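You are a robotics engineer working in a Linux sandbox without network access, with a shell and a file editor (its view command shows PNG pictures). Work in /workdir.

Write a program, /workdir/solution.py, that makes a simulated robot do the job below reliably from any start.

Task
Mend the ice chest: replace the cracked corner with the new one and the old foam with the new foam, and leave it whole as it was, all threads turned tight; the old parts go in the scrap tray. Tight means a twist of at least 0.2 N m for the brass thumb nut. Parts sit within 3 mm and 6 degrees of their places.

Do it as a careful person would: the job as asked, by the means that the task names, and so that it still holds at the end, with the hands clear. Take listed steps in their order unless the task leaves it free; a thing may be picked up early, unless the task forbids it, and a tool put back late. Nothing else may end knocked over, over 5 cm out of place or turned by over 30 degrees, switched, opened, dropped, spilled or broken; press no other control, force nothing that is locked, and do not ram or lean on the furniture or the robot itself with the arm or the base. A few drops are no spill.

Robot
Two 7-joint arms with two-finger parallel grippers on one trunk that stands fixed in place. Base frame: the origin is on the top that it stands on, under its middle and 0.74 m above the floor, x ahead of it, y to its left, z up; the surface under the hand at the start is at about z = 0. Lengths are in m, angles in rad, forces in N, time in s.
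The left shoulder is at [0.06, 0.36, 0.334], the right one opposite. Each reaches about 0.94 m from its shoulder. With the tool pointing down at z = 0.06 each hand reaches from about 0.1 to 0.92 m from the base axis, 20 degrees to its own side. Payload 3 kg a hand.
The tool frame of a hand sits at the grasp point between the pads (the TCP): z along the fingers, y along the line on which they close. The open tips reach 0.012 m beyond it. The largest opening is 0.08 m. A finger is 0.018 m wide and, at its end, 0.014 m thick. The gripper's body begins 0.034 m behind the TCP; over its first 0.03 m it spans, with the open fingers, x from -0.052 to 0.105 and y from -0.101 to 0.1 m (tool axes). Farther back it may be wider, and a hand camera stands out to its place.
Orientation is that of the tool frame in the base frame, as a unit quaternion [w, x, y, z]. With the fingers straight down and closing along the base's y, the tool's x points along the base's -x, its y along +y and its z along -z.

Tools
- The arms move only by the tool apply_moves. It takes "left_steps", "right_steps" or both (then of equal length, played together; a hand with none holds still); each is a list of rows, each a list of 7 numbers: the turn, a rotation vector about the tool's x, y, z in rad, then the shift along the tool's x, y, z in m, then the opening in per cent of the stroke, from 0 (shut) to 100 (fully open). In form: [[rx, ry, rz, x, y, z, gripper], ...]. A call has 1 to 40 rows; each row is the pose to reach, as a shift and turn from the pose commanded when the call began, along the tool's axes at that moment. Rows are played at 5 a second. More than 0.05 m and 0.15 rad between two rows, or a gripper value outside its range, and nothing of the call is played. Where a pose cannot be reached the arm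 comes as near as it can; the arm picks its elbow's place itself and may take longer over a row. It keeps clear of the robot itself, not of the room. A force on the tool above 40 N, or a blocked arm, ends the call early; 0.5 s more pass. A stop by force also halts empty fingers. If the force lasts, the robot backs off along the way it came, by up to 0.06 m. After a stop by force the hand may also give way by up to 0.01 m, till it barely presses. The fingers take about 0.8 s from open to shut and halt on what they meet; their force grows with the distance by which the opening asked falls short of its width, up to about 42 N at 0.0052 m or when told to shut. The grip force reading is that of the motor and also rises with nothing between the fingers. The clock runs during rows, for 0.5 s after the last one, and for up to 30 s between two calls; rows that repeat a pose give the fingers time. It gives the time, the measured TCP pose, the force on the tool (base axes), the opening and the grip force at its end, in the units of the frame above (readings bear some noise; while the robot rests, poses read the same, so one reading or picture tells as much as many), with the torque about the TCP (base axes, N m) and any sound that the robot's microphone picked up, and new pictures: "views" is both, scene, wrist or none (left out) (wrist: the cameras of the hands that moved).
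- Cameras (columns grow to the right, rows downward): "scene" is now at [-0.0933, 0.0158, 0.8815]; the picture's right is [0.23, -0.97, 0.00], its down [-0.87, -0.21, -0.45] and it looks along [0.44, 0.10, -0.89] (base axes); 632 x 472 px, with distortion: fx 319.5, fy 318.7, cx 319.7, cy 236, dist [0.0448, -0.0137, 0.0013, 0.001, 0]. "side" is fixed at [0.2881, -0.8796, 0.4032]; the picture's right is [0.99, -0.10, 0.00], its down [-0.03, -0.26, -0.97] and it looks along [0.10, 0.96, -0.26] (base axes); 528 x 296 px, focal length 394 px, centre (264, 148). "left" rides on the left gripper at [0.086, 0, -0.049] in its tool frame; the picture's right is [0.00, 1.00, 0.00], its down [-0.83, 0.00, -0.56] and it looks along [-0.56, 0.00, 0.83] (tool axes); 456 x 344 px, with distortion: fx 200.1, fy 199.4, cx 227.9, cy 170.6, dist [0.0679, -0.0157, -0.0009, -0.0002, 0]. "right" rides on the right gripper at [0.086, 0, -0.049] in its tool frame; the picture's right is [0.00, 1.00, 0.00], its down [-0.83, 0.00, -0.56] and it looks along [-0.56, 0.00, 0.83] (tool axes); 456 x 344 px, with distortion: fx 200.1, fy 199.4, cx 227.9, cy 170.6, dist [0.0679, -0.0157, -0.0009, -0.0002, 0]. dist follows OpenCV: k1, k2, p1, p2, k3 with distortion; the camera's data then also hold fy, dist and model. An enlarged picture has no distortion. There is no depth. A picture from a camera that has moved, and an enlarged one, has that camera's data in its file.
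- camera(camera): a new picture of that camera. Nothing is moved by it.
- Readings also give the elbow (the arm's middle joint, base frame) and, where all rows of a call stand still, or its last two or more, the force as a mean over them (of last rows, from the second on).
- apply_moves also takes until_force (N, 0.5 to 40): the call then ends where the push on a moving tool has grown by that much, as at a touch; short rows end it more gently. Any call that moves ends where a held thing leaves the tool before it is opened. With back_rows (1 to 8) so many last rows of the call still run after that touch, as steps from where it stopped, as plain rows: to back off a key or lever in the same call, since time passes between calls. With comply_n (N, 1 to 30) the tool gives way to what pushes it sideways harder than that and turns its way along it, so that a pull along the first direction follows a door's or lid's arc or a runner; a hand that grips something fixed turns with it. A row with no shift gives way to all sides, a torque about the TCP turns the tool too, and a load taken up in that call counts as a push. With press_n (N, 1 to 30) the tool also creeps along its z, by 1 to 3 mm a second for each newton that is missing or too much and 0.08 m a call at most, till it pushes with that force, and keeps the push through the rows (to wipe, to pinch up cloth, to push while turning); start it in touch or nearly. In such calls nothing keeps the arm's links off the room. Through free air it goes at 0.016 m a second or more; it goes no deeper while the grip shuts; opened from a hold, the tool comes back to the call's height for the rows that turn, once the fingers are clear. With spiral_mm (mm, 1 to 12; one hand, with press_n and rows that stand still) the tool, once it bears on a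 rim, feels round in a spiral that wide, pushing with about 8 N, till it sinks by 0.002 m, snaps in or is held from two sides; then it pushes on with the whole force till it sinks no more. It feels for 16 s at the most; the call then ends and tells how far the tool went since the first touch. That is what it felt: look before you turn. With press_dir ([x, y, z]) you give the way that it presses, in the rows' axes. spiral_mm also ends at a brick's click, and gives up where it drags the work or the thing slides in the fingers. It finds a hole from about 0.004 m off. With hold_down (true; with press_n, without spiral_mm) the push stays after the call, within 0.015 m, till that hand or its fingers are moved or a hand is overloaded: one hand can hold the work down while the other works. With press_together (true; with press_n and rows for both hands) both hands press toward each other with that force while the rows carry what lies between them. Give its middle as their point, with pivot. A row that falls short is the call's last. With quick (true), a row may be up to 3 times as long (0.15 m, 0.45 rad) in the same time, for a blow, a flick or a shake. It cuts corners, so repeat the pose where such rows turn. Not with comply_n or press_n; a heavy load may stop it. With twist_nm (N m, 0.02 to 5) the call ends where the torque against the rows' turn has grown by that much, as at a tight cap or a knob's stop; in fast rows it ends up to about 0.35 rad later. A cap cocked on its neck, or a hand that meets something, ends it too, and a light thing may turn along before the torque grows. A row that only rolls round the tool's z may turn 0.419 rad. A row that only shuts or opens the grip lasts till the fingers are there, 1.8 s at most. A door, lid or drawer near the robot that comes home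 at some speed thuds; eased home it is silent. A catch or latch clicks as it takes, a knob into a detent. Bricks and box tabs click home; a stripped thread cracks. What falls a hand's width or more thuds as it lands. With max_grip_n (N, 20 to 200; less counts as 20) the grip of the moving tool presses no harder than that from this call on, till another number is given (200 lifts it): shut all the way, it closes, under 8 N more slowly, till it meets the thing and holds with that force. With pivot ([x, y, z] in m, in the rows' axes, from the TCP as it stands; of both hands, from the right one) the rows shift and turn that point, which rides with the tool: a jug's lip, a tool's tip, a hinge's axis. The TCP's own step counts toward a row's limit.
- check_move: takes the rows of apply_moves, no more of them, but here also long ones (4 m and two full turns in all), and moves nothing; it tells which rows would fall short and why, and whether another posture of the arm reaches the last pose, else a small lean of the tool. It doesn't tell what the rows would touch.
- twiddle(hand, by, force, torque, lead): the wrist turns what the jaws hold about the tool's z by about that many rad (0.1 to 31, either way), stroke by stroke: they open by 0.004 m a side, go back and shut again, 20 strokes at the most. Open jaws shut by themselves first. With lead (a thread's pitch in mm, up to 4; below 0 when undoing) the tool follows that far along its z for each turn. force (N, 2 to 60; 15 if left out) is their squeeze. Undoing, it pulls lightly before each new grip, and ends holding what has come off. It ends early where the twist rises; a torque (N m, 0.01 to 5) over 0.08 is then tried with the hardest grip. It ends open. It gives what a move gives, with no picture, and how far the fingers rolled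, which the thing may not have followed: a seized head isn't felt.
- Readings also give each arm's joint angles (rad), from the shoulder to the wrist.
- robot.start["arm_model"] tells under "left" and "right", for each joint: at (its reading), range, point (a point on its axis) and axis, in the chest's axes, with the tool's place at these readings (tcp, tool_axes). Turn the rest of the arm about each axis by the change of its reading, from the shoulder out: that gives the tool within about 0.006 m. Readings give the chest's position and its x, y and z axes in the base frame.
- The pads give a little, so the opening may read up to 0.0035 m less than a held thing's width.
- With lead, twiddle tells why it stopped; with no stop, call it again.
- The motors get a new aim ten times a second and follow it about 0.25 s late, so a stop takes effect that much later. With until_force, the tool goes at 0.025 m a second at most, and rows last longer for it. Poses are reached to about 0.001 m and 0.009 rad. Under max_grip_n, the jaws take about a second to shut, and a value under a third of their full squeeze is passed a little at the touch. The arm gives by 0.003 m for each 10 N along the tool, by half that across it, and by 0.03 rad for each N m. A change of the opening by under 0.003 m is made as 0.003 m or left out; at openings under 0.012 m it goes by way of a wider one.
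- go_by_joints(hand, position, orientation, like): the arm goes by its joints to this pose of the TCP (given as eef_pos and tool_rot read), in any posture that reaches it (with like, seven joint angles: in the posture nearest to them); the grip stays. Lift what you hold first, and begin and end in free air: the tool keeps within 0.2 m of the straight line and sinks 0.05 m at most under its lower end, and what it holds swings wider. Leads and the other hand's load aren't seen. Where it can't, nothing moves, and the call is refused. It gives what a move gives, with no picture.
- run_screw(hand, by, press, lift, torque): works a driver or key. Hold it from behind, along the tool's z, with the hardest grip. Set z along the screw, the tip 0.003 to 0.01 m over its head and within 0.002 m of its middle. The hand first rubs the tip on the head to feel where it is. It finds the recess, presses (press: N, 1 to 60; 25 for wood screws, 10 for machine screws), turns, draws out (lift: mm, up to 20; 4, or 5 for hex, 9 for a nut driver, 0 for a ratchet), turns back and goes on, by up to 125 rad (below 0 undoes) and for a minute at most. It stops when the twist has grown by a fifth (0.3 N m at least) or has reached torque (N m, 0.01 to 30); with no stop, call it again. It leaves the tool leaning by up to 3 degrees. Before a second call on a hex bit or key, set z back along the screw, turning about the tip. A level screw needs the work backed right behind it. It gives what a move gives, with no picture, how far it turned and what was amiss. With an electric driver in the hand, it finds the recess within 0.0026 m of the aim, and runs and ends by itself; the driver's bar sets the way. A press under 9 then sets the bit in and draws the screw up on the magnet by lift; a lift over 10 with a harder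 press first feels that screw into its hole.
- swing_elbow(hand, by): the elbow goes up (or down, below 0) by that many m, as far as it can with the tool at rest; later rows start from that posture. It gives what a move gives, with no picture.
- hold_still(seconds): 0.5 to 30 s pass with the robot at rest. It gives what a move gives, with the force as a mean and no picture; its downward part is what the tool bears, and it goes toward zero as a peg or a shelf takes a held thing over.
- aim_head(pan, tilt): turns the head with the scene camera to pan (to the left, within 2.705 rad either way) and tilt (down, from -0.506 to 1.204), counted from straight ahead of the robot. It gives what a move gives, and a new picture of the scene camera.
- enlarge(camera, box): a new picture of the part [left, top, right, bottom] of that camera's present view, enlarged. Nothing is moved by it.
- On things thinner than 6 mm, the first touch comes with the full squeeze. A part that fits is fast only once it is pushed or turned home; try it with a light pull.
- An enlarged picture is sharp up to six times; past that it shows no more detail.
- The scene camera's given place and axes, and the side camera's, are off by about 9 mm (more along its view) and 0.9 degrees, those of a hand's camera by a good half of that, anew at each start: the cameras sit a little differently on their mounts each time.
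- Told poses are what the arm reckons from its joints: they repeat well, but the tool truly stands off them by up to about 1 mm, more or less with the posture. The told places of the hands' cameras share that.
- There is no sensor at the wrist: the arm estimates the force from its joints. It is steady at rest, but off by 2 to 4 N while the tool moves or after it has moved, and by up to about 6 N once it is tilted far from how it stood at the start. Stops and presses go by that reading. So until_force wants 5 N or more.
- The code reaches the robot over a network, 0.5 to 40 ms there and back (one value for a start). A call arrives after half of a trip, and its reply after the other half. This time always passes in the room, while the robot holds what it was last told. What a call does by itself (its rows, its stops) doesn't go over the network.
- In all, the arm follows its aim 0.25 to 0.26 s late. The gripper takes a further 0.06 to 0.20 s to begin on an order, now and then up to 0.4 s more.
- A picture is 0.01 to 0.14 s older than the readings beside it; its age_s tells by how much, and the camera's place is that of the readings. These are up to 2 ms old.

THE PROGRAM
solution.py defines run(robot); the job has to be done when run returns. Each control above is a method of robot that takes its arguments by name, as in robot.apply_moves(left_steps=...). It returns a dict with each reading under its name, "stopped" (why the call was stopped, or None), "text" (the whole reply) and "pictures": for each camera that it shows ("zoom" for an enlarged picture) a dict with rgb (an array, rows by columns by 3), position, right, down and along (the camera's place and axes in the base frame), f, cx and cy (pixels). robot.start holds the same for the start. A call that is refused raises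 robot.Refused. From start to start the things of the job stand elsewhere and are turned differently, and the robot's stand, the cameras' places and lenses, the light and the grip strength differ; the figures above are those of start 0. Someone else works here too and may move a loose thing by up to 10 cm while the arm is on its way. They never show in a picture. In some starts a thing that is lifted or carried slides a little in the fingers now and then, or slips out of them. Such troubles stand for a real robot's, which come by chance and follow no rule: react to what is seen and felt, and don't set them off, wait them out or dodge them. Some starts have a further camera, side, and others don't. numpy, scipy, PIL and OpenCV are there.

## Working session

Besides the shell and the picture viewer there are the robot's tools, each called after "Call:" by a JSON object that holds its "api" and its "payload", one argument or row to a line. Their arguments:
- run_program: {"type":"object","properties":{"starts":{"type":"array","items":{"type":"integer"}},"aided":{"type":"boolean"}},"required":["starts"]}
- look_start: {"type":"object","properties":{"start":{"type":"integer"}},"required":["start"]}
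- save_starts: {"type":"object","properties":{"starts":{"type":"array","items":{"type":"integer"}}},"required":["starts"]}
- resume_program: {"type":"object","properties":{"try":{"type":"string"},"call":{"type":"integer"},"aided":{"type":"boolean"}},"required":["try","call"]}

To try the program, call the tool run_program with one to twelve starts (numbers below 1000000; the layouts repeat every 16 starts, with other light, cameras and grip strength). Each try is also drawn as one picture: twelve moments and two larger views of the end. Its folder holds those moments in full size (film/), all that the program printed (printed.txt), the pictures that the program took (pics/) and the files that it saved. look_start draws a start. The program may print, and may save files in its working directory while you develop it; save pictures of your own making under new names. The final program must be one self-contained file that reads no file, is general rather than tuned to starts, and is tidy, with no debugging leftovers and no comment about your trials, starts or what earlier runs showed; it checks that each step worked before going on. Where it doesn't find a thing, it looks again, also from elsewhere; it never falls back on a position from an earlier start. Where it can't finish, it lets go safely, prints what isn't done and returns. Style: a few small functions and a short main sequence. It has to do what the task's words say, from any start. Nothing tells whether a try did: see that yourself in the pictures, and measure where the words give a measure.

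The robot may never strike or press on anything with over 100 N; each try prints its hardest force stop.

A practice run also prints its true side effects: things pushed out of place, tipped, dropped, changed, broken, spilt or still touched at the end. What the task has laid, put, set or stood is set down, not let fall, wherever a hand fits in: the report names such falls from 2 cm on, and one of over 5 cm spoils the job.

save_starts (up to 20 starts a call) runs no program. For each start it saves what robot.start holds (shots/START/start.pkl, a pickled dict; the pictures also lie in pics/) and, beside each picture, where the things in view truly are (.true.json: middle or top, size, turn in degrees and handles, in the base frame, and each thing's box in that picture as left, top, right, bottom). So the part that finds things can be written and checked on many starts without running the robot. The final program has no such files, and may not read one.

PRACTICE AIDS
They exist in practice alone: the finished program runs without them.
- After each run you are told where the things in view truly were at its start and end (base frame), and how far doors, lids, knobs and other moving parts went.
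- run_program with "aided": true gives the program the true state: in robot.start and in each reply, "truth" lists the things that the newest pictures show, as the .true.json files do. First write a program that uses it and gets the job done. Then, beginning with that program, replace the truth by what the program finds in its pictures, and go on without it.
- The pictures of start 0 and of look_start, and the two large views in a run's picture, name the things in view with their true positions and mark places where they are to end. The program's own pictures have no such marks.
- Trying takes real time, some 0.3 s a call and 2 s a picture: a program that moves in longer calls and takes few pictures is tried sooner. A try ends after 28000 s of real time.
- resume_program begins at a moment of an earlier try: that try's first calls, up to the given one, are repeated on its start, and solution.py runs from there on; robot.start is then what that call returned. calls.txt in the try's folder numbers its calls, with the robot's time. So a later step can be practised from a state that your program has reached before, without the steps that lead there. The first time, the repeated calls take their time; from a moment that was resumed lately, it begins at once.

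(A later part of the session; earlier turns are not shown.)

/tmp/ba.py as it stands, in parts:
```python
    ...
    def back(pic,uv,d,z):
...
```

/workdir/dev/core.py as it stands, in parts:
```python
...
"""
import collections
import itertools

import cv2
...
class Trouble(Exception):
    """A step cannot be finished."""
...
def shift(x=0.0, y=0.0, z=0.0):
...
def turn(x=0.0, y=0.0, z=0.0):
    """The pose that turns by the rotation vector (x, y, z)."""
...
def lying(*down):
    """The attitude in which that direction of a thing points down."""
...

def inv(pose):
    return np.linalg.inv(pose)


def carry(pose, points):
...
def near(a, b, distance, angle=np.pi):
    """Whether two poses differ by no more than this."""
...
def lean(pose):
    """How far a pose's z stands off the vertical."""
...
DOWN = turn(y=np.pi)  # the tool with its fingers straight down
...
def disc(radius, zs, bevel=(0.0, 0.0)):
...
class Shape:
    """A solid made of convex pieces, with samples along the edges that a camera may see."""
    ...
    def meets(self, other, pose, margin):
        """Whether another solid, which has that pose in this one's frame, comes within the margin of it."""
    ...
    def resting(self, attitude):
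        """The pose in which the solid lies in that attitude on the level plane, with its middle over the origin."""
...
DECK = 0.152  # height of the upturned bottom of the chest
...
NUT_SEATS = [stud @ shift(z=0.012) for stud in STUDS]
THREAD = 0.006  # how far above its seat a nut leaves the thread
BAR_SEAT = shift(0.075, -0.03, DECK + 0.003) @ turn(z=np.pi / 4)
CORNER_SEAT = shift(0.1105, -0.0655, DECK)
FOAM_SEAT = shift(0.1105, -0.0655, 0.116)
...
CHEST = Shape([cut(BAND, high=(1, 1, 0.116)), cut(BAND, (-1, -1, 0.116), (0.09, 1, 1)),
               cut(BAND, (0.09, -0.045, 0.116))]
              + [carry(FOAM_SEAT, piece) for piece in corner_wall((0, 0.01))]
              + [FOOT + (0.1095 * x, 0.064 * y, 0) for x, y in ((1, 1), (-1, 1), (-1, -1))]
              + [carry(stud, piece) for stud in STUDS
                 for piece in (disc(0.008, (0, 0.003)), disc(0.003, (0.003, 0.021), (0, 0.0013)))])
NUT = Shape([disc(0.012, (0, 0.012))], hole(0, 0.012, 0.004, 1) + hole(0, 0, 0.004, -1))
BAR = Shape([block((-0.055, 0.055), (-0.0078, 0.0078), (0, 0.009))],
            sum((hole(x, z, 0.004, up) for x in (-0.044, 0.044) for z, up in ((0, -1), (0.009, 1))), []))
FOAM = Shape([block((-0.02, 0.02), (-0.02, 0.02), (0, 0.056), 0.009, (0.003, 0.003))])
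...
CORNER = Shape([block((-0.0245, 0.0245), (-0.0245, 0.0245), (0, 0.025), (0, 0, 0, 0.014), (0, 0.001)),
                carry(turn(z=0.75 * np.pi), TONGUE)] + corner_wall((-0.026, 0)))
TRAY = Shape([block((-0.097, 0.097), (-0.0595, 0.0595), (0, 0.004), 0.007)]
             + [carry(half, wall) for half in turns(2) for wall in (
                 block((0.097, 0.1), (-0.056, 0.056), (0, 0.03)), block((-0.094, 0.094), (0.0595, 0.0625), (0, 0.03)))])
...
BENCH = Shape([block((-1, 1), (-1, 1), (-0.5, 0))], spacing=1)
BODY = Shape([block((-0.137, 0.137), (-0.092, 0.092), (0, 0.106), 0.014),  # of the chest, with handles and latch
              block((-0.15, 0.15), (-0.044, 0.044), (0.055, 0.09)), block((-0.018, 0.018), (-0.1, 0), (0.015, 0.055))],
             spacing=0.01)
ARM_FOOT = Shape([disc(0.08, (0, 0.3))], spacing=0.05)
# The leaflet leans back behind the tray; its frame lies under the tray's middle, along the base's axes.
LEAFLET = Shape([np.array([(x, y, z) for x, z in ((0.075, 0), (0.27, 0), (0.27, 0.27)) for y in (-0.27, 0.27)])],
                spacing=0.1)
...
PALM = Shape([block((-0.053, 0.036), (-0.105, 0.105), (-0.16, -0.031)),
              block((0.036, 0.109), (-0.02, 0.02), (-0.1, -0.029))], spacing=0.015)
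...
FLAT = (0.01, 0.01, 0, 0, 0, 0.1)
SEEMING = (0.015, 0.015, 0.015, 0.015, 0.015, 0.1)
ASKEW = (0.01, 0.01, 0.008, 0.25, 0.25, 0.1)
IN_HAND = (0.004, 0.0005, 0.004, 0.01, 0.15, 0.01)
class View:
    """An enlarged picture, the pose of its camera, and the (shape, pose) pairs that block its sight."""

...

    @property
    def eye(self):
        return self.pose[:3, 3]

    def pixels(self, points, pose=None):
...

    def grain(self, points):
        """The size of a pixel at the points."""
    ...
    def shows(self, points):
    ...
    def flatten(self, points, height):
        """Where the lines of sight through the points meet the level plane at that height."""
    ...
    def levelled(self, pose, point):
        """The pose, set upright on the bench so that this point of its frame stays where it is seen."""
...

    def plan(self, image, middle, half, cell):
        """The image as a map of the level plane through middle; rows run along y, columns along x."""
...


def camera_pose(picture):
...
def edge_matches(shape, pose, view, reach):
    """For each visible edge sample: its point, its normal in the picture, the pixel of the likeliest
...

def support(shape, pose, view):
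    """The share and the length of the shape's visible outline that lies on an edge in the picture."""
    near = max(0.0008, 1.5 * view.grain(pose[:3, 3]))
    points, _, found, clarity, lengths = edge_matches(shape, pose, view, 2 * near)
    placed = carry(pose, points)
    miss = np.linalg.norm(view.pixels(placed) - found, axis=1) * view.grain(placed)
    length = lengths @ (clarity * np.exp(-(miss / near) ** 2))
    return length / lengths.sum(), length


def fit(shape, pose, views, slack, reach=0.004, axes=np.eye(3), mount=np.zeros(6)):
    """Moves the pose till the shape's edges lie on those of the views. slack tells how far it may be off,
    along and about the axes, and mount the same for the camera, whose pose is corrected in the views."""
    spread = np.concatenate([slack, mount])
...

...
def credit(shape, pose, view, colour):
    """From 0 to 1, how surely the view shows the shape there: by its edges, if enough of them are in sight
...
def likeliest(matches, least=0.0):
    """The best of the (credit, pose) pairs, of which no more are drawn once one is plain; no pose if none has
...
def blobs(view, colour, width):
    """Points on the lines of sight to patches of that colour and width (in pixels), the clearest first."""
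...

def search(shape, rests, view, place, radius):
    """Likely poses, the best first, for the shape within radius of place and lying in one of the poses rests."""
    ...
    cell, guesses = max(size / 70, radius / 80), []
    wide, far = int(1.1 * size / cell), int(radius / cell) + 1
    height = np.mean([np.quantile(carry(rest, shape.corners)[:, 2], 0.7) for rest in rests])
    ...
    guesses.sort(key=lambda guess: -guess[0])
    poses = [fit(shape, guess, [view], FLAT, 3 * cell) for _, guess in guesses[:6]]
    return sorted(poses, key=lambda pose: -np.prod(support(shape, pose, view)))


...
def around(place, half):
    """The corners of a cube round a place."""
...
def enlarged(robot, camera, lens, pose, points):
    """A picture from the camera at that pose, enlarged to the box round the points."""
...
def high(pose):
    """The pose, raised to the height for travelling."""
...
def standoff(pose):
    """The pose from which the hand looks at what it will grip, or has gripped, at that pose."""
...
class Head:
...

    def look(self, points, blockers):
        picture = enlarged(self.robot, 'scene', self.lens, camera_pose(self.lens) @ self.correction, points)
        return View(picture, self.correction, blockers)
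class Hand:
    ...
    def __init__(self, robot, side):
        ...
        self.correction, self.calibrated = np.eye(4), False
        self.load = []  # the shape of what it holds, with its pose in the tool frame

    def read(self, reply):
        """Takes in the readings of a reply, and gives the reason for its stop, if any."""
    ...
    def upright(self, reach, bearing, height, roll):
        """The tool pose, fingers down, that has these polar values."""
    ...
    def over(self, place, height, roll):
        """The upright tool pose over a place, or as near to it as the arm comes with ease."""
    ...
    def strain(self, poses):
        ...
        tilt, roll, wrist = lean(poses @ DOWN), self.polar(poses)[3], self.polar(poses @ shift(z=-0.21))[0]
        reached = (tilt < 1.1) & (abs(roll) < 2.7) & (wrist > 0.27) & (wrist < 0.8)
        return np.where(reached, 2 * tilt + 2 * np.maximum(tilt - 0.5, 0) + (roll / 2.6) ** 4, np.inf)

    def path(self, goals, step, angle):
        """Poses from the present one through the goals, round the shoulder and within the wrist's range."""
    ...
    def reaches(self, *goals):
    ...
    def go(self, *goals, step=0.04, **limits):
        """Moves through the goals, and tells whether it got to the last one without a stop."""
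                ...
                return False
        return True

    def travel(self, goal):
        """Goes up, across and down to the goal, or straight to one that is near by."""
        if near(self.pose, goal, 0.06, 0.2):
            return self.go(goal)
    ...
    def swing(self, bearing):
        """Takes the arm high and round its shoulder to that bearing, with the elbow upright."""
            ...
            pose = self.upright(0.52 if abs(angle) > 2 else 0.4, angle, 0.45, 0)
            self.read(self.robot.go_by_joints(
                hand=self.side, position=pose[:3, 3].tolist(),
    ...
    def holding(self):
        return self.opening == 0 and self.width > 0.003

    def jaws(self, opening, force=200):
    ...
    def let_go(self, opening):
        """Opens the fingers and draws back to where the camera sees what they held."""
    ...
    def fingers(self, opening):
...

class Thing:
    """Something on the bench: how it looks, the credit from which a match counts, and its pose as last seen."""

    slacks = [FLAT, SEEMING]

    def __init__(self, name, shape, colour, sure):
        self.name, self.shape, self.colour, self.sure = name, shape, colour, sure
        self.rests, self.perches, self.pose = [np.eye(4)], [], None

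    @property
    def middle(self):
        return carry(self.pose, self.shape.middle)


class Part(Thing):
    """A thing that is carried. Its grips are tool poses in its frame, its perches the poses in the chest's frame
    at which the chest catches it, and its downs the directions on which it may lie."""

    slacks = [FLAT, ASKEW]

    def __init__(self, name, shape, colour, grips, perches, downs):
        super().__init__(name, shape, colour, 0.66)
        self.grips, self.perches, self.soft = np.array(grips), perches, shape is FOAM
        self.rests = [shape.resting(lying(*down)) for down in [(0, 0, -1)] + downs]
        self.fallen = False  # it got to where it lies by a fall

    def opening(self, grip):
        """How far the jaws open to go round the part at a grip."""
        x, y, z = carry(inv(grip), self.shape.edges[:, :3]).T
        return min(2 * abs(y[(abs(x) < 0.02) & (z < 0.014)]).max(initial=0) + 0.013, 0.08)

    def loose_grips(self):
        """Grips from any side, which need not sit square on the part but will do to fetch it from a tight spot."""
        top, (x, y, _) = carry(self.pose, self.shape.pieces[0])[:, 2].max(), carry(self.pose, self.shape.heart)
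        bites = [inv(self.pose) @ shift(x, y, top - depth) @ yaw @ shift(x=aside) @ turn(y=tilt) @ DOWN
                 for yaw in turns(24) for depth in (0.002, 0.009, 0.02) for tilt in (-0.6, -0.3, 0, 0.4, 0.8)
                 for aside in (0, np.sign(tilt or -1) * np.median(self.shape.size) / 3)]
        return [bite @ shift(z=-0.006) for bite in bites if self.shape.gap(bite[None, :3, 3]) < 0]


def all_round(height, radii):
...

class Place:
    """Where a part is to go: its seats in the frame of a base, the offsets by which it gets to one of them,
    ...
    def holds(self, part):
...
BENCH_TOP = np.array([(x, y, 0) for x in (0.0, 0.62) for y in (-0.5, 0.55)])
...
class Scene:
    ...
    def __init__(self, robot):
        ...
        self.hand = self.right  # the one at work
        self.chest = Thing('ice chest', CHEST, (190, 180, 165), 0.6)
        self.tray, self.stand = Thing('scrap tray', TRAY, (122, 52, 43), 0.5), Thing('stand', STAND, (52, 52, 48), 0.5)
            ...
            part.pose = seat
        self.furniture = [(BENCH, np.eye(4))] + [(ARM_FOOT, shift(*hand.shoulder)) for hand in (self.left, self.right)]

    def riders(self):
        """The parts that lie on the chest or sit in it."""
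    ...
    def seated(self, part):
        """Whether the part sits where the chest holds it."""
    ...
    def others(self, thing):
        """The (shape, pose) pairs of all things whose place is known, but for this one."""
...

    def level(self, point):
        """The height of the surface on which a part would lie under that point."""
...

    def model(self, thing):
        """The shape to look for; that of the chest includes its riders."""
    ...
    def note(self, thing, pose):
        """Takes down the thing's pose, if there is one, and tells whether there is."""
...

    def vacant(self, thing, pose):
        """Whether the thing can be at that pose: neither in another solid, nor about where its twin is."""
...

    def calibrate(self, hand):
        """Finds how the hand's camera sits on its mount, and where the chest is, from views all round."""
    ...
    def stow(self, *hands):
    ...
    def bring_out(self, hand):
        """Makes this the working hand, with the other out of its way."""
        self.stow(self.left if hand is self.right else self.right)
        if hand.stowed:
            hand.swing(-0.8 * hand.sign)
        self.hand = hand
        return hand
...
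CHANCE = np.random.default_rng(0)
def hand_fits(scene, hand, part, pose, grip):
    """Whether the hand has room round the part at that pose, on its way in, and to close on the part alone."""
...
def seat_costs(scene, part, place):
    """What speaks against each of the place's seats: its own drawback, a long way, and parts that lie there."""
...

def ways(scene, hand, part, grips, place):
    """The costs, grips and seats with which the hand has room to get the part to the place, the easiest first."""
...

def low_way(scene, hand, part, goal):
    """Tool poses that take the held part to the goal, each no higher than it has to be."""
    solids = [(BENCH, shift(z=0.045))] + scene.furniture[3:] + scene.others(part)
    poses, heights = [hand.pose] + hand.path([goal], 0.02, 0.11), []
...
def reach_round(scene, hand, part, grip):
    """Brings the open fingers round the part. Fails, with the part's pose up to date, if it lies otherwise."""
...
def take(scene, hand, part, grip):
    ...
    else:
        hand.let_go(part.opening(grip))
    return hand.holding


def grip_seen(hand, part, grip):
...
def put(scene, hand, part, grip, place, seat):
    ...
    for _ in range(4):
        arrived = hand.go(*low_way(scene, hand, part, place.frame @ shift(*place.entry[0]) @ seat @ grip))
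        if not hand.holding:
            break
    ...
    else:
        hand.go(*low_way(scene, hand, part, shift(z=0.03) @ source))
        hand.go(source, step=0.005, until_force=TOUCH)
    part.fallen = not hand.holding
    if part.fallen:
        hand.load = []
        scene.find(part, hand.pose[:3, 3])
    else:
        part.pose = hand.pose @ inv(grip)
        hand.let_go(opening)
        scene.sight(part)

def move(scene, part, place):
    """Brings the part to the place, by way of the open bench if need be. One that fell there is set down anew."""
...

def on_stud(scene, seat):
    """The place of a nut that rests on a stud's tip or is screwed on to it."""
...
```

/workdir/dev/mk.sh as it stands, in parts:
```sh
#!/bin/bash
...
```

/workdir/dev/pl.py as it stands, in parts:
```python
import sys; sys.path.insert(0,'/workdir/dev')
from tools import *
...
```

```bash
cd /workdir; rm -rf /tmp/src_v31; cp -r src /tmp/src_v31; cat > /tmp/w/e1.py <<'E'
import sys; sys.path.insert(0,'/workdir/dev'); from ed import *
# ---- geometry
sub(A,'import collections\nimport itertools\n','import contextlib\nimport itertools\n')
sub(A,'''def inv(pose):''','''def directions(count):
    """So many unit vectors, spread evenly."""
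    z, angle = np.linspace(-1, 1, 2 * count + 1)[1::2], 2.4 * np.arange(count)
    return np.column_stack([np.sqrt(1 - z * z) * np.cos(angle), np.sqrt(1 - z * z) * np.sin(angle), z])


def inv(pose):''')
sub(B,'''ARM_FOOT = Shape([disc(0.08, (0, 0.3))], spacing=0.05)
''','''ARM_FOOT = Shape([disc(0.08, (0, 0.3))], spacing=0.05)
TRUNK = Shape([disc(0.04, (0, 0.3))], spacing=0.05)
''')
# ---- vision
sub(C,'ASKEW = (0.01, 0.01, 0.008, 0.25, 0.25, 0.1)','ASKEW = (0.01, 0.01, 0.01, 0.25, 0.25, 0.15)')
between(C,'def support(','def fit(','''def support(shape, pose, view):
    """The share and the length of the shape's visible outline that lies on an edge in the picture. The length
    counts only so far as the edges run in more than one direction."""
    tolerance = max(0.0008, 1.5 * view.grain(pose[:3, 3]))
    points, normals, found, clarity, lengths = edge_matches(shape, pose, view, 2 * tolerance)
    placed = carry(pose, points)
    miss = np.linalg.norm(view.pixels(placed) - found, axis=1) * view.grain(placed)
    borne = lengths * clarity * np.exp(-(miss / tolerance) ** 2)
    across = max(np.linalg.eigvalsh(normals.T * borne @ normals)[0], 0)
    return borne.sum() / lengths.sum(), min(borne.sum(), 4.5 * across)


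''')
between(C,'def search(','    wide, far =','''def search(shape, rests, view, place, radius, coarse=False):
    """Likely poses, the best first, for the shape within radius of place and lying in one of the poses rests,
    or only roughly so if the search is coarse."""
    size, (cells, tried, slack) = shape.size.max(), (35, 24, ASKEW) if coarse else (70, 6, FLAT)
    cell, guesses = max(size / cells, radius / 80), []
''')
sub(C,"poses = [fit(shape, guess, [view], FLAT, 3 * cell) for _, guess in guesses[:6]]","poses = [fit(shape, guess, [view], slack, 3 * cell) for _, guess in guesses[:tried]]")
sub(C,'''    def plan(self, image''','''    def raised(self, pose, point, level):
        """The pose, brought along the line of sight till this point of its frame is no lower than the level."""
        point = carry(pose, point)
        return shift(*(self.flatten(point, max(level, point[2])) - point)) @ pose

    def plan(self, image''')
# ---- hand
sub(D,'''        self.load = []  # the shape of what it holds, with its pose in the tool frame
''','''        self.load = []  # the shape of what it holds, with its pose in the tool frame
        self.spurned = []  # tool poses that it has failed to get to, or to grip at
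''')
sub(D,'''        reached = (tilt < 1.1) & (abs(roll) < 2.7) & (wrist > 0.27) & (wrist < 0.8)
''','''        lowest = (poses[..., 2, :3] @ PALM.corners.T).min(-1) + poses[..., 2, 3]
        reached = (tilt < 1.1) & (abs(roll) < 2.7) & (wrist > 0.27) & (wrist < 0.8) & (lowest > 0)
''')
between(D,"            self.read(self.robot.go_by_joints(","    @property\n    def stowed",'''            with contextlib.suppress(self.robot.Refused):
                self.read(self.robot.go_by_joints(
                    hand=self.side, position=pose[:3, 3].tolist(),
                    orientation=np.roll(Rotation.from_matrix(pose[:3, :3]).as_quat(), 1).tolist(),
                    like=[float(-self.sign * angle), -0.3, 0, 2.2, 0, 1.2, -0.8]))

    def go_home(self):
        """Takes the arm to the posture from which it gets everywhere best, and tells whether it was elsewhere."""
        away = not near(self.pose, self.upright(0.4, -0.8 * self.sign, 0.45, 0), 0.02, 0.2)
        if away:
            self.swing(-0.8 * self.sign)
        return away

''')
sub(D,"return self.opening == 0 and self.width > 0.003","return self.opening == 0 and self.width > 0.0015")
between(D,"    def look(self, points, blockers):\n        picture = enlarged(self.robot, self.side",None,'''    def in_the_way(self, pose):
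        """What hides things from its camera, of the hand at that pose."""
        return [(shape, pose @ offset) for shape, offset in self.fingers(self.width)]

    def would_see(self, pose, points, blockers):
        """The share of the points that its camera would show, with the hand at that pose."""
        view = View(self.lens, blockers=blockers + self.in_the_way(pose))
        view.pose = pose @ self.mount
        return view.shows(points).mean()

    def look(self, points, blockers):
        picture = enlarged(self.robot, self.side, self.lens, self.pose @ self.mount, points)
        self.pose = camera_pose(picture) @ inv(self.mount)
        return View(picture, self.correction, blockers + self.in_the_way(self.pose))
''')
# ---- things
between(E,'class Thing:','class Place:','''class Thing:
    """Something on the bench: how it looks, the credit from which a match counts, its grips (tool poses in its
    frame) and its pose as last seen."""

    slacks = [FLAT, SEEMING]

    def __init__(self, name, shape, colour, sure, grips=()):
        self.name, self.shape, self.colour, self.sure, self.grips = name, shape, colour, sure, np.array(grips)
        self.rests, self.perches, self.pose = [np.eye(4)], [], None

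    @property
    def middle(self):
        return carry(self.pose, self.shape.middle)

    def opening(self, grip):
        """How far the jaws open to go round the thing at a grip."""
        x, y, z = carry(inv(grip), self.shape.edges[:, :3]).T
        return min(2 * abs(y[(abs(x) < 0.014) & (z < 0.014)]).max(initial=0) + 0.013, 0.08)

    def tidied(self, pose):
        return pose


class Part(Thing):
    """A thing that is carried. Its perches are the poses in the chest's frame at which the chest catches it, its
    downs the directions on which it may lie, and its slabs the (frame, thickness, x values, z values) of pairs of
    opposite faces that lie square to the frame's y. Set down leaning by no more than rights, it ends upright."""

    slacks = [FLAT, ASKEW]

    def __init__(self, name, shape, colour, grips, perches, downs, slabs, rights):
        super().__init__(name, shape, colour, 0.66, grips)
        self.perches, self.slabs, self.rights = perches, slabs, rights
        self.rests = [shape.resting(lying(*down)) for down in [(0, 0, -1)] + downs]
        self.soft, self.reversible = shape is FOAM, shape is not CORNER
        self.fallen = False  # it got to where it lies by a fall

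    def tilt(self, pose):
        """How far the part is from upright at that pose."""
        return np.minimum(lean(pose), np.pi - lean(pose)) if self.reversible else lean(pose)

    def tidied(self, pose):
        """The pose, turned the right way up if the part is the same both ways."""
        upended = self.reversible and lean(pose) > 1.8
        return pose @ shift(z=self.shape.size[2]) @ turn(x=np.pi) if upended else pose

    def square_grips(self):
        """Grips with the pads flat on any two opposite faces."""
        grips = [(frame @ shift(x, 0, z) @ half @ turn(y=angle) @ shift(z=-0.008), thickness)
                 for frame, thickness, xs, zs in self.slabs for x, z in itertools.product(xs, zs)
                 for half in turns(2) for angle in np.arange(24) * np.pi / 12]
        return [grip for grip, thickness in grips
                if lean(self.pose @ grip @ DOWN) < 1.1 and self.opening(grip) < thickness + 0.016]

    def loose_grips(self, depths):
        """Grips from any side, so far below the part's top, that do not sit square on it."""
        top, (x, y, _) = carry(self.pose, self.shape.pieces[0])[:, 2].max(), carry(self.pose, self.shape.heart)
        bites = [inv(self.pose) @ shift(x, y, top - depth) @ yaw @ shift(x=aside) @ turn(y=tilt) @ DOWN
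                 for yaw in turns(24) for depth in depths for tilt in (-0.6, -0.3, 0, 0.4, 0.8)
                 for aside in (0, np.sign(tilt or -1) * np.median(self.shape.size) / 3)]
        return [bite @ shift(z=-0.006) for bite in bites if self.shape.gap(bite[None, :3, 3]) < 0]


def all_round(height, radii):
    """Grips on both pairs of a part's sides, from every direction round the line on which the pads close."""
    return [quarter @ shift(radii[0] * np.sin(a), 0, height + (radii[1] + 0.012 * abs(np.sin(a))) * np.cos(a))
            @ turn(y=a) @ DOWN for quarter in turns(4) for a in np.arange(24) * np.pi / 12]


def level_slab(height):
    """The frame of a slab whose faces look up and down."""
    return shift(z=height) @ turn(x=np.pi / 2)


def make_chest():
    grips = [shift(0.1095 * x, 0.064 * y, 0.173) @ quarter @ DOWN
             for x, y in ((1, 1), (-1, 1), (-1, -1)) for quarter in turns(4)]
    return Thing('ice chest', CHEST, (190, 180, 165), 0.6, grips)


def make_nut():
    grips = [twelfth @ shift(z=0.0145) @ DOWN for twelfth in turns(12)]
    perches = [seat @ shift(z=z) for seat in NUT_SEATS for z in (THREAD, 0)]
    slabs = [(yaw, 0.024, [0], (0.004, 0.008)) for yaw in turns(24)[:12]] + [(level_slab(0.006), 0.012, [0], [0])]
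    return Part('thumb nut', NUT, [(150, 110, 40), (225, 205, 110)], grips, perches, [(1, 0, 0)], slabs, 0.8)


def make_bar():
    grips = [half @ shift(x, 0, 0.0135) @ DOWN for half in turns(2) for x in (-0.028, 0.028)]
    along = np.linspace(-0.048, 0.048, 7)
    slabs = [(np.eye(4), 0.0156, along, (0.003, 0.006)), (level_slab(0.0045), 0.009, along, (-0.004, 0.004))]
    return Part('clamp bar', BAR, (170, 160, 150), grips, [BAR_SEAT], [(0, 1, 0)], slabs, 0.97)


def make_foam(name, colour):
    slabs = [(quarter, 0.04, (-0.007, 0.007), (0.01, 0.028, 0.046)) for quarter in turns(4)[:2]]
    slabs.append((level_slab(0.028), 0.056, (-0.01, 0.01), (-0.01, 0.01)))
    return Part(name, FOAM, colour, all_round(0.028, (0.013, 0.0235)), [FOAM_SEAT], [(1, 0, 0)], slabs, 0.4)


def make_corner(name, colour):
    downs = [(-0.27, 0.27, -0.92), (0, -1, 0), (1, 0, 0), (-0.9, -0.43, 0), (0.43, 0.9, 0), (0, 0, 1)]
    slabs = [(quarter, 0.049, (-0.017, -0.006, 0.005), (0.007, 0.018)) for quarter in turns(4)[:2]]
    slabs += [(quarter @ shift(y=-0.0225), 0.004, (-0.012, 0, 0.012), [-0.018]) for quarter in turns(4)[:2]]
    slabs.append((turn(z=0.75 * np.pi) @ level_slab(0.0015), 0.003, [0.051], (-0.004, 0.004)))
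    part = Part(name, CORNER, colour, all_round(0.0125, (0.017, 0.0065)), [CORNER_SEAT], downs, slabs, 0.4)
    part.rests.append(shift(z=0.013) @ part.rests[0])  # on a post of the stand
    return part


''')
sub(E,"self.chest = Thing('ice chest', CHEST, (190, 180, 165), 0.6)","self.chest = make_chest()")
sub(E,"""        self.furniture = [(BENCH, np.eye(4))] + [(ARM_FOOT, shift(*hand.shoulder)) for hand in (self.left, self.right)]
""","""        self.furniture = [(BENCH, np.eye(4))] + [(ARM_FOOT, shift(*hand.shoulder)) for hand in (self.left, self.right)]
        self.furniture.append((TRUNK, np.eye(4)))
""")
between(E,'    def level(self, point):','    def model(','''    def level(self, point, margin=0.0):
        """The height of the surface on which a part would lie under that point."""
        for shape, pose, height in ((BODY, self.chest.pose, DECK), (TRAY, self.tray.pose, 0.004)):
            if pose is not None and shape.gap(carry(inv(pose), [[point[0], point[1], 0.002]]))[0] < margin:
                return height
        return 0.0

''')
between(E,'    def vacant(','    def calibrate(','''    def vacant(self, thing, pose, view):
        """Whether the thing can be at that pose: neither in another solid, nor where the view shows its twin."""
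        heart, solids = carry(pose, thing.shape.heart), self.furniture + self.others(thing)
        twins = [view.flatten(carry(where, shape.heart), heart[2]) for shape, where in solids if shape is thing.shape]
        limits = {thing.shape: 0.009, **dict.fromkeys((CHEST, BODY, BENCH, ARM_FOOT, LEAFLET), -0.004)}
        return (all(shape.gap(carry(inv(where), [heart])) > limits[shape] for shape, where in solids if shape in limits)
                and all(np.linalg.norm(twin - heart) > thing.shape.size.min() / 3 for twin in twins))

    def grounded(self, thing, pose, view):
        """The pose of a match, made to agree with the surface on which the thing lies."""
        if not isinstance(thing, Part):
            return view.levelled(pose, self.model(thing).middle)
        lowest = thing.shape.corners[carry(pose, thing.shape.corners)[:, 2].argmin()]
        level = self.level(carry(pose, lowest))
        return thing.tidied(view.raised(pose, lowest, level) if level - carry(pose, lowest)[2] < 0.012 else pose)

    def match(self, thing, guesses, views):
        """The credit and the pose of the best match near one of the guesses. One that had to leave the guess's
        level or lean counts only if more of its outline is borne out."""
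        shape, best = self.model(thing), (0.0, None)
        for guess in guesses:
            poses = [fit(shape, guess, views, slack, max(0.006, shape.size.max() / 25)) for slack in thing.slacks]
            lengths = [sum(support(shape, pose, view)[1] for view in views) for pose in poses]
            for rank, pose in enumerate(poses[:1 + np.argmax(lengths)]):
                merit = np.mean([credit(shape, pose, view, thing.colour) for view in views]) - 0.07 * rank
                if merit > best[0] and self.vacant(thing, pose, views[0]):
                    best = merit, self.grounded(thing, pose, views[0])
        return best

    def view_of(self, thing, camera, middle, margin):
        return camera.look(around(middle, thing.shape.size.max() / 2 + margin), self.others(thing))

    def confirm(self, thing, camera, pose):
        """Looks whether the thing is at about that pose."""
        merit, pose = self.match(thing, [pose], [self.view_of(thing, camera, carry(pose, thing.shape.middle), 0.012)])
        return merit > thing.sure and self.note(thing, pose)

    def leads(self, thing, camera, hint):
        """Places where the thing's colour shows and nothing else is known to be, each on its surface."""
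        region, top = BENCH_TOP if hint is None else around(hint, 0.25), 0.8 * thing.shape.corners[:, 2].max()
        wide = camera.look(region, self.others(thing) + self.furniture[1:])
        rays = blobs(wide, thing.colour, np.median(thing.shape.size) / wide.grain(region.mean(0)))
        for ray, level in itertools.product(rays, (DECK, 0) if isinstance(thing, Part) else [0]):
            x, y, z = wide.flatten(ray, level + top)
            on_bench = (abs((x, y) - BENCH_TOP.mean(0)[:2]) < np.ptp(BENCH_TOP, axis=0)[:2] / 2 + 0.05).all()
            if on_bench and self.level((x, y), 0.015) >= level and wide.shows(np.array([[x, y, z]]))[0]:
                yield np.array([x, y, level])

    def follow(self, thing, views, place, radius, coarse=False):
        """The best match for the thing within the radius of a place: as it lies at rest, or (coarse) anyhow."""
        rests = [thing.shape.resting(lying(*down)) for down in directions(80)] if coarse else thing.rests
        rests = [shift(z=place[2]) @ yaw @ rest for rest in rests for yaw in turns(24 if coarse else 48)]
        guesses = [pose for view in views for pose in search(self.model(thing), rests, view, place, radius, coarse)[:2]]
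        return self.match(thing, guesses, views)

    def matches(self, thing, camera, hint):
        """Matches for the thing in what a camera sees from where it is, the likelier ones first."""
        if hint is not None:
            yield self.follow(thing, [self.view_of(thing, camera, hint, 0.11)], hint, 0.11)
        radius, looks = 0.015 + thing.shape.size.max() / 4, []
        for place in itertools.islice(self.leads(thing, camera, hint), 8):
            looks.append(([self.view_of(thing, camera, place + (0, 0, thing.shape.size[2] / 2), radius)], place))
            yield self.follow(thing, *looks[-1], radius)
        yield from (self.follow(thing, *look, radius, coarse=True) for look in looks[:3] if isinstance(thing, Part))

    def spot(self, thing, camera, hint=None):
        """Searches for the thing with a camera, from where that is."""
        return (any(self.confirm(thing, camera, self.chest.pose @ perch) for perch in thing.perches)
                or self.note(thing, likeliest(self.matches(thing, camera, hint), thing.sure)[1]))

    def peers(self, thing, place):
        """Takes the working hand's camera over a place, from one side after another, and gives the hand each time."""
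        hand, points = self.bring_out(self.hand), around(place + (0, 0, 0.02), 0.02)
        poses = {roll: hand.over(place, 0.31, roll) @ shift(x=0.03) for roll in np.linspace(-2.4, 2.4, 9)}
        merits = {roll: hand.would_see(pose, points, self.others(thing)) - abs(roll - hand.roll) / 100
                  for roll, pose in poses.items()}
        while merits and max(merits.values()) > 0.1:
            roll = max(merits, key=merits.get)
            del merits[roll]
            if hand.reaches(high(hand.pose), poses[roll]) and hand.travel(poses[roll]):
                yield hand
                merits = {other: merit + min(abs(other - roll), 2) / 6 for other, merit in merits.items()}

    def examine(self, part):
        """Looks at a part that was spotted from two more sides, and tells whether it is truly there."""
        rough, middle = part.pose, part.middle
        views = [self.view_of(part, hand, middle, 0.025) for hand in itertools.islice(self.peers(part, middle), 2)]
        if views:
            place = np.array([*middle[:2], DECK * (middle[2] > 0.12)])
            searches = (self.follow(part, views, place, 0.025, coarse) for coarse in (False, True))
            part.pose = likeliest(itertools.chain([self.match(part, [rough], views)], searches), 0.6)[1]
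        return part.pose is not None

    def outlooks(self, thing, last):
        """Cameras and hints for a search: round the last place, then with the head, then all over the bench."""
        places = [np.array([x, y, 0]) for x in (0.14, 0.33, 0.52) for y in (-0.3, -0.1, 0.1, 0.3, 0.48)]
        if last is not None:
            places.sort(key=lambda place: np.linalg.norm(place - last))
            yield self.hand, last
            yield from ((hand, last) for hand in itertools.islice(self.peers(thing, last), 2))
        self.stow(self.left, self.right)
        yield self.head, None
        yield from ((hand, place) for place in places for hand in itertools.islice(self.peers(thing, place), 1))

    def find(self, thing, last=None):
        """Searches for a thing; a part that was lost over the chest may have moved with it."""
        is_part = isinstance(thing, Part)
        if last is not None:
            last = np.array([last[0], last[1], self.level(last) * is_part])
        if is_part:
            thing.pose, before = None, self.chest.pose
            if last is not None and last[2] == DECK:
                self.sight(self.chest)
                last = carry(self.chest.pose @ inv(before), last)
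        if not any(self.spot(thing, camera, hint) and (not is_part or self.examine(thing))
                   for camera, hint in self.outlooks(thing, last)):
            raise Trouble(f'the {thing.name} cannot be found')

    def sight(self, thing):
        """Brings a thing's pose up to date, and tells whether the working hand saw it where it should be."""
        if self.confirm(thing, self.hand, thing.pose):
            return True
        self.find(thing, thing.middle)
        return False

    def take_stock(self, fallen):
        """Looks whether the things on the bench are still where they were before a part fell among them."""
        for thing in (self.tray, self.stand, self.new_foam, self.new_corner):
            if thing is not fallen and thing.pose is not None and thing not in self.riders():
                self.stow(self.left, self.right)
                if not self.confirm(thing, self.head, thing.pose):
                    self.bring_out(self.right)
                    with contextlib.suppress(Trouble):
                        self.find(thing, thing.middle)

''')
sub(E,'''        if hand.stowed:
            hand.swing(-0.8 * hand.sign)
''','''        if hand.stowed:
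            hand.go_home()
''')
# ---- planning
between(E,'def ways(','def low_way(','''def ways(scene, hand, part, grips, place, spurned):
    """The costs, grips and seats with which the hand has room to get the part to the place, the easiest first."""
    goals, extra = place.frame @ place.seats, seat_costs(scene, part, place)
    strains = hand.strain(part.pose @ np.reshape(grips, (-1, 4, 4)))
    options = [(grip, strain + 30 * part.opening(grip) + hand.strain(goals @ grip) + extra)
               for grip, strain in zip(grips, strains) if strain < np.inf]
    options.sort(key=lambda option: option[1].min())

    def fresh(pose):
        return not any(near(pose, other, 0.03, 0.4) for other in spurned)

    takes = list(itertools.islice(((grip, costs) for grip, costs in options if costs.min() < np.inf
                                   and fresh(part.pose @ grip) and hand_fits(scene, hand, part, part.pose, grip)), 40))
    costs = np.array([costs for _, costs in takes])
    for index in np.argsort(costs, axis=None)[:min(np.isfinite(costs).sum(), 4000)]:
        grip, k = takes[index // len(goals)][0], index % len(goals)
        if fresh(part.pose @ grip) and fresh(goals[k] @ grip) and hand_fits(scene, hand, part, goals[k], grip):
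            yield costs.flat[index], grip, place.seats[k]


def reachable(hand, source, target=None):
    """Whether the arm gets to the source, and on to the target, from where it is or else from its home."""
    route = [high(standoff(source)), standoff(source), source @ shift(z=-0.03), source]
    route += [] if target is None else [high(source), high(target), target]
    return hand.reaches(high(hand.pose), *route) or hand.go_home() and hand.reaches(*route)


def plan(scene, hands, part, grips, place):
    """The easiest of the hands, grips and seats that get the part to the place, or None."""
    options = []
    for hand in hands:
        spurned = list(hand.spurned)
        found = ways(scene, hand, part, grips, place, spurned)
        options += [(first[0] + 2 * (hand is not scene.right), hand, itertools.chain([first], found), spurned)
                    for first in itertools.islice(found, 1)]
    for _, hand, found, spurned in sorted(options, key=lambda option: option[0]):
        scene.bring_out(hand)
        for _, grip, seat in itertools.islice(found, 20):
            source, target = part.pose @ grip, place.frame @ seat @ grip
            if reachable(hand, source, target):
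                return hand, grip, seat
            spurned.append(target if reachable(hand, source) else source)
    return None


def can_right(scene, part, pose):
    """Whether a hand has room to grip the part at that pose while leaning toward its top, as it must to right it."""
    grips = part.grips[(lean(pose @ part.grips @ DOWN) < 0.6) & (part.tilt(part.grips @ DOWN) < np.pi / 2 - 0.42)]
    return any(hand.strain(pose @ grip) < np.inf and hand_fits(scene, hand, part, pose, grip)
               for hand in (scene.right, scene.left) for grip in grips)


def open_spots(scene, part):
    """Some spots on the bench with room round them, picked by chance so that a second go differs, and that room."""
    spots = np.column_stack([CHANCE.uniform((0.13, -0.28), (0.58, 0.48), (400, 2)), np.zeros(400)])
    room = np.min([shape.gap(carry(inv(pose), spots)) - 0.05 * (shape in (BODY, TRUNK))
                   for shape, pose in scene.furniture[1:] + scene.others(part)], axis=0).clip(None, 0.1)
    return [(spots[k], room[k]) for k in np.flatnonzero(room > min(0.055, room.max() - 0.01))[:14]]


def relays(scene, part):
    """Places on the bench at which to grip a part anew: one where it ends upright, and one where it gets at least
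    no further from that. It is set down leaning if need be, and settles by itself."""
    angles = np.radians([*range(-165, 181, 15), -22, 22, -55, 55])
    tips = [turn(*axis * angle) for axis in np.eye(3)[:2] for angle in angles] + [lying(*-part.pose[2, :3])]
    for low, limit in ((-1, part.rights), (part.rights, np.pi)):
        rests = [part.shape.resting(tip) for tip in tips if low < part.tilt(tip) <= min(limit, part.tilt(part.pose) + 0.1)]
        seats, drawbacks = [], []
        for spot, room in open_spots(scene, part):
            for yaw, rest in itertools.product(turn(z=CHANCE.uniform(0, 1)) @ turns(6), rests):
                seat, tilt = shift(*spot) @ yaw @ rest, part.tilt(rest)
                promise = abs(tilt - np.pi / 2) < 0.1 and can_right(scene, part, seat)
                for height in (0, 0.017) if part.shape is BAR else [0]:
                    seats.append(shift(z=height) @ seat)
                    drawbacks.append(3 * tilt + 5 * (tilt > 2) - 4 * promise - 25 * room + 200 * height)
        if seats:
            yield Place(None, seats, slop=0.02, drawbacks=np.array(drawbacks))


def way_to(scene, part, places):
    """The first of the places that the part can get to, with the hand, grip and seat for it; or None. Any grip will
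    do for a part that lies free and a place that is roomy."""
    for place in places:
        choices = [lambda: part.grips]
        if place.slop.min() >= 0.01 and not scene.seated(part):
            choices += [part.square_grips, lambda: part.loose_grips((0.011, 0.02)), lambda: part.loose_grips([0.003])]
        for grips in choices:
            way = plan(scene, (scene.right, scene.left), part, grips(), place)
            if way:
                return place, *way
    return None


def way_aside(scene, part):
    """The shift of the chest that leaves the most room round a part on the bench; none if it is not in the way."""
    solids = scene.furniture[1:] + scene.others(scene.chest)

    def room(offset):
        gap = BODY.gap(carry(inv(shift(*offset) @ scene.chest.pose), [part.middle * (1, 1, 0) + (0, 0, 0.07)]))[0]
        return min(gap, 0.15) - 0.3 * np.linalg.norm(offset)

    def free(offset):
        poses = [shift(*offset * share) @ scene.chest.pose for share in (0.33, 0.67, 1)]
        return (0.1 < poses[-1][0, 3] < 0.55 and abs(poses[-1][1, 3]) < 0.42
                and not any(BODY.meets(shape, inv(pose) @ where, 0.001) for pose in poses for shape, where in solids))

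    offsets = [carry(yaw, (length, 0, 0)) for length in (0.03, 0.06, 0.09, 0.12) for yaw in turns(16)]
    return max([np.zeros(3), *filter(free, offsets)], key=room) * (part not in scene.riders())


''')
sub(E,"    solids = [(BENCH, shift(z=0.045))] + scene.furniture[3:] + scene.others(part)","    solids = [(BENCH, shift(z=0.045))] + scene.furniture[4:] + scene.others(part)")
# ---- handling
sub(E,'''        return True
    hand.go(hand.pose @ shift(z=-0.03))
    return False
''','''        return True
    hand.spurned.append(target)
    hand.go(hand.pose @ shift(z=-0.03))
    return False
''')
sub(E,'''    else:
        hand.let_go(part.opening(grip))
    return hand.holding
''','''    else:
        hand.spurned.append(hand.pose)
        hand.let_go(part.opening(grip))
        scene.sight(part)
    return hand.holding
''')
sub(E,'''        arrived = hand.go(*low_way(scene, hand, part, place.frame @ shift(*place.entry[0]) @ seat @ grip))
''','''        goal = place.frame @ shift(*place.entry[0]) @ seat @ grip
        arrived = hand.go(*low_way(scene, hand, part, goal)) or hand.holding and hand.travel(goal)
''')
sub(E,'''    else:
        hand.go(*low_way(scene, hand, part, shift(z=0.03) @ source))
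''','''    else:
        hand.spurned.append(place.frame @ seat @ grip)
        hand.travel(shift(z=0.03) @ source)
''')
sub(E,'''        scene.find(part, hand.pose[:3, 3])
''','''        scene.find(part, hand.pose[:3, 3])
        if part not in scene.riders():
            scene.take_stock(part)
''')
between(E,'def move(','def on_stud(','''def slide_chest(scene, offset):
    """Drags the chest over the bench by one of its feet, and gives the shift by which it went."""
    chest, hand, start = scene.chest, scene.right, scene.chest.pose
    place = Place(None, [shift(*offset) @ start])
    for _ in range(3 * (np.linalg.norm(offset) > 0.01)):
        way = plan(scene, [hand], chest, chest.grips, place)
        if way and reach_round(scene, hand, chest, grip := way[1]):
            hand.jaws(0)
            held = hand.pose
            hand.go(shift(*offset) @ held, step=0.005, until_force=25)
            scene.note(chest, shift(*(hand.pose - held)[:2, 3]) @ chest.pose)
            hand.let_go(chest.opening(grip))
            scene.sight(chest)
            break
    return (chest.pose - start)[:3, 3]


def move(scene, part, place):
    """Brings the part to the place, by way of the open bench if need be; one that fell there is set down anew.
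    If the chest keeps the hands from the part, it is slid aside and afterwards back."""
    scene.left.spurned, scene.right.spurned, aside = [], [], np.zeros(3)
    for _ in range(30):
        if part.pose is None:
            scene.find(part)
        there = place.holds(part)
        way = None if there and not part.fallen else way_to(scene, part, [place])
        if there and not way:
            slide_chest(scene, -aside)
            return
        way = way or way_to(scene, part, relays(scene, part))
        if way:
            stop, hand, grip, seat = way
            if not hand.calibrated:
                scene.calibrate(hand)
            if take(scene, hand, part, grip):
                put(scene, hand, part, grip, stop, seat)
        else:
            scene.left.spurned, scene.right.spurned = [], []
            aside += slide_chest(scene, way_aside(scene, part))
            scene.find(part, part.middle)
    raise Trouble(f'the {part.name} does not get to its place')


''')
E
python /tmp/w/e1.py && dev/mk.sh && awk 'length>120{print FILENAME": "FNR}' src/*.py; grep -n "collections" src/*.py dev/*.py | grep -v core.py
```

```text
src/e_job.py: 492
dev/vbench.py:5:    L=open(f'{run}/log.txt').read().split('\n'); truth=collections.defaultdict(list); views={}
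dev/x_drops.py:2:_armed = [None]; _rng = [None]; _drops = collections.Counter(); DROPS_PER_STEP = 2
```

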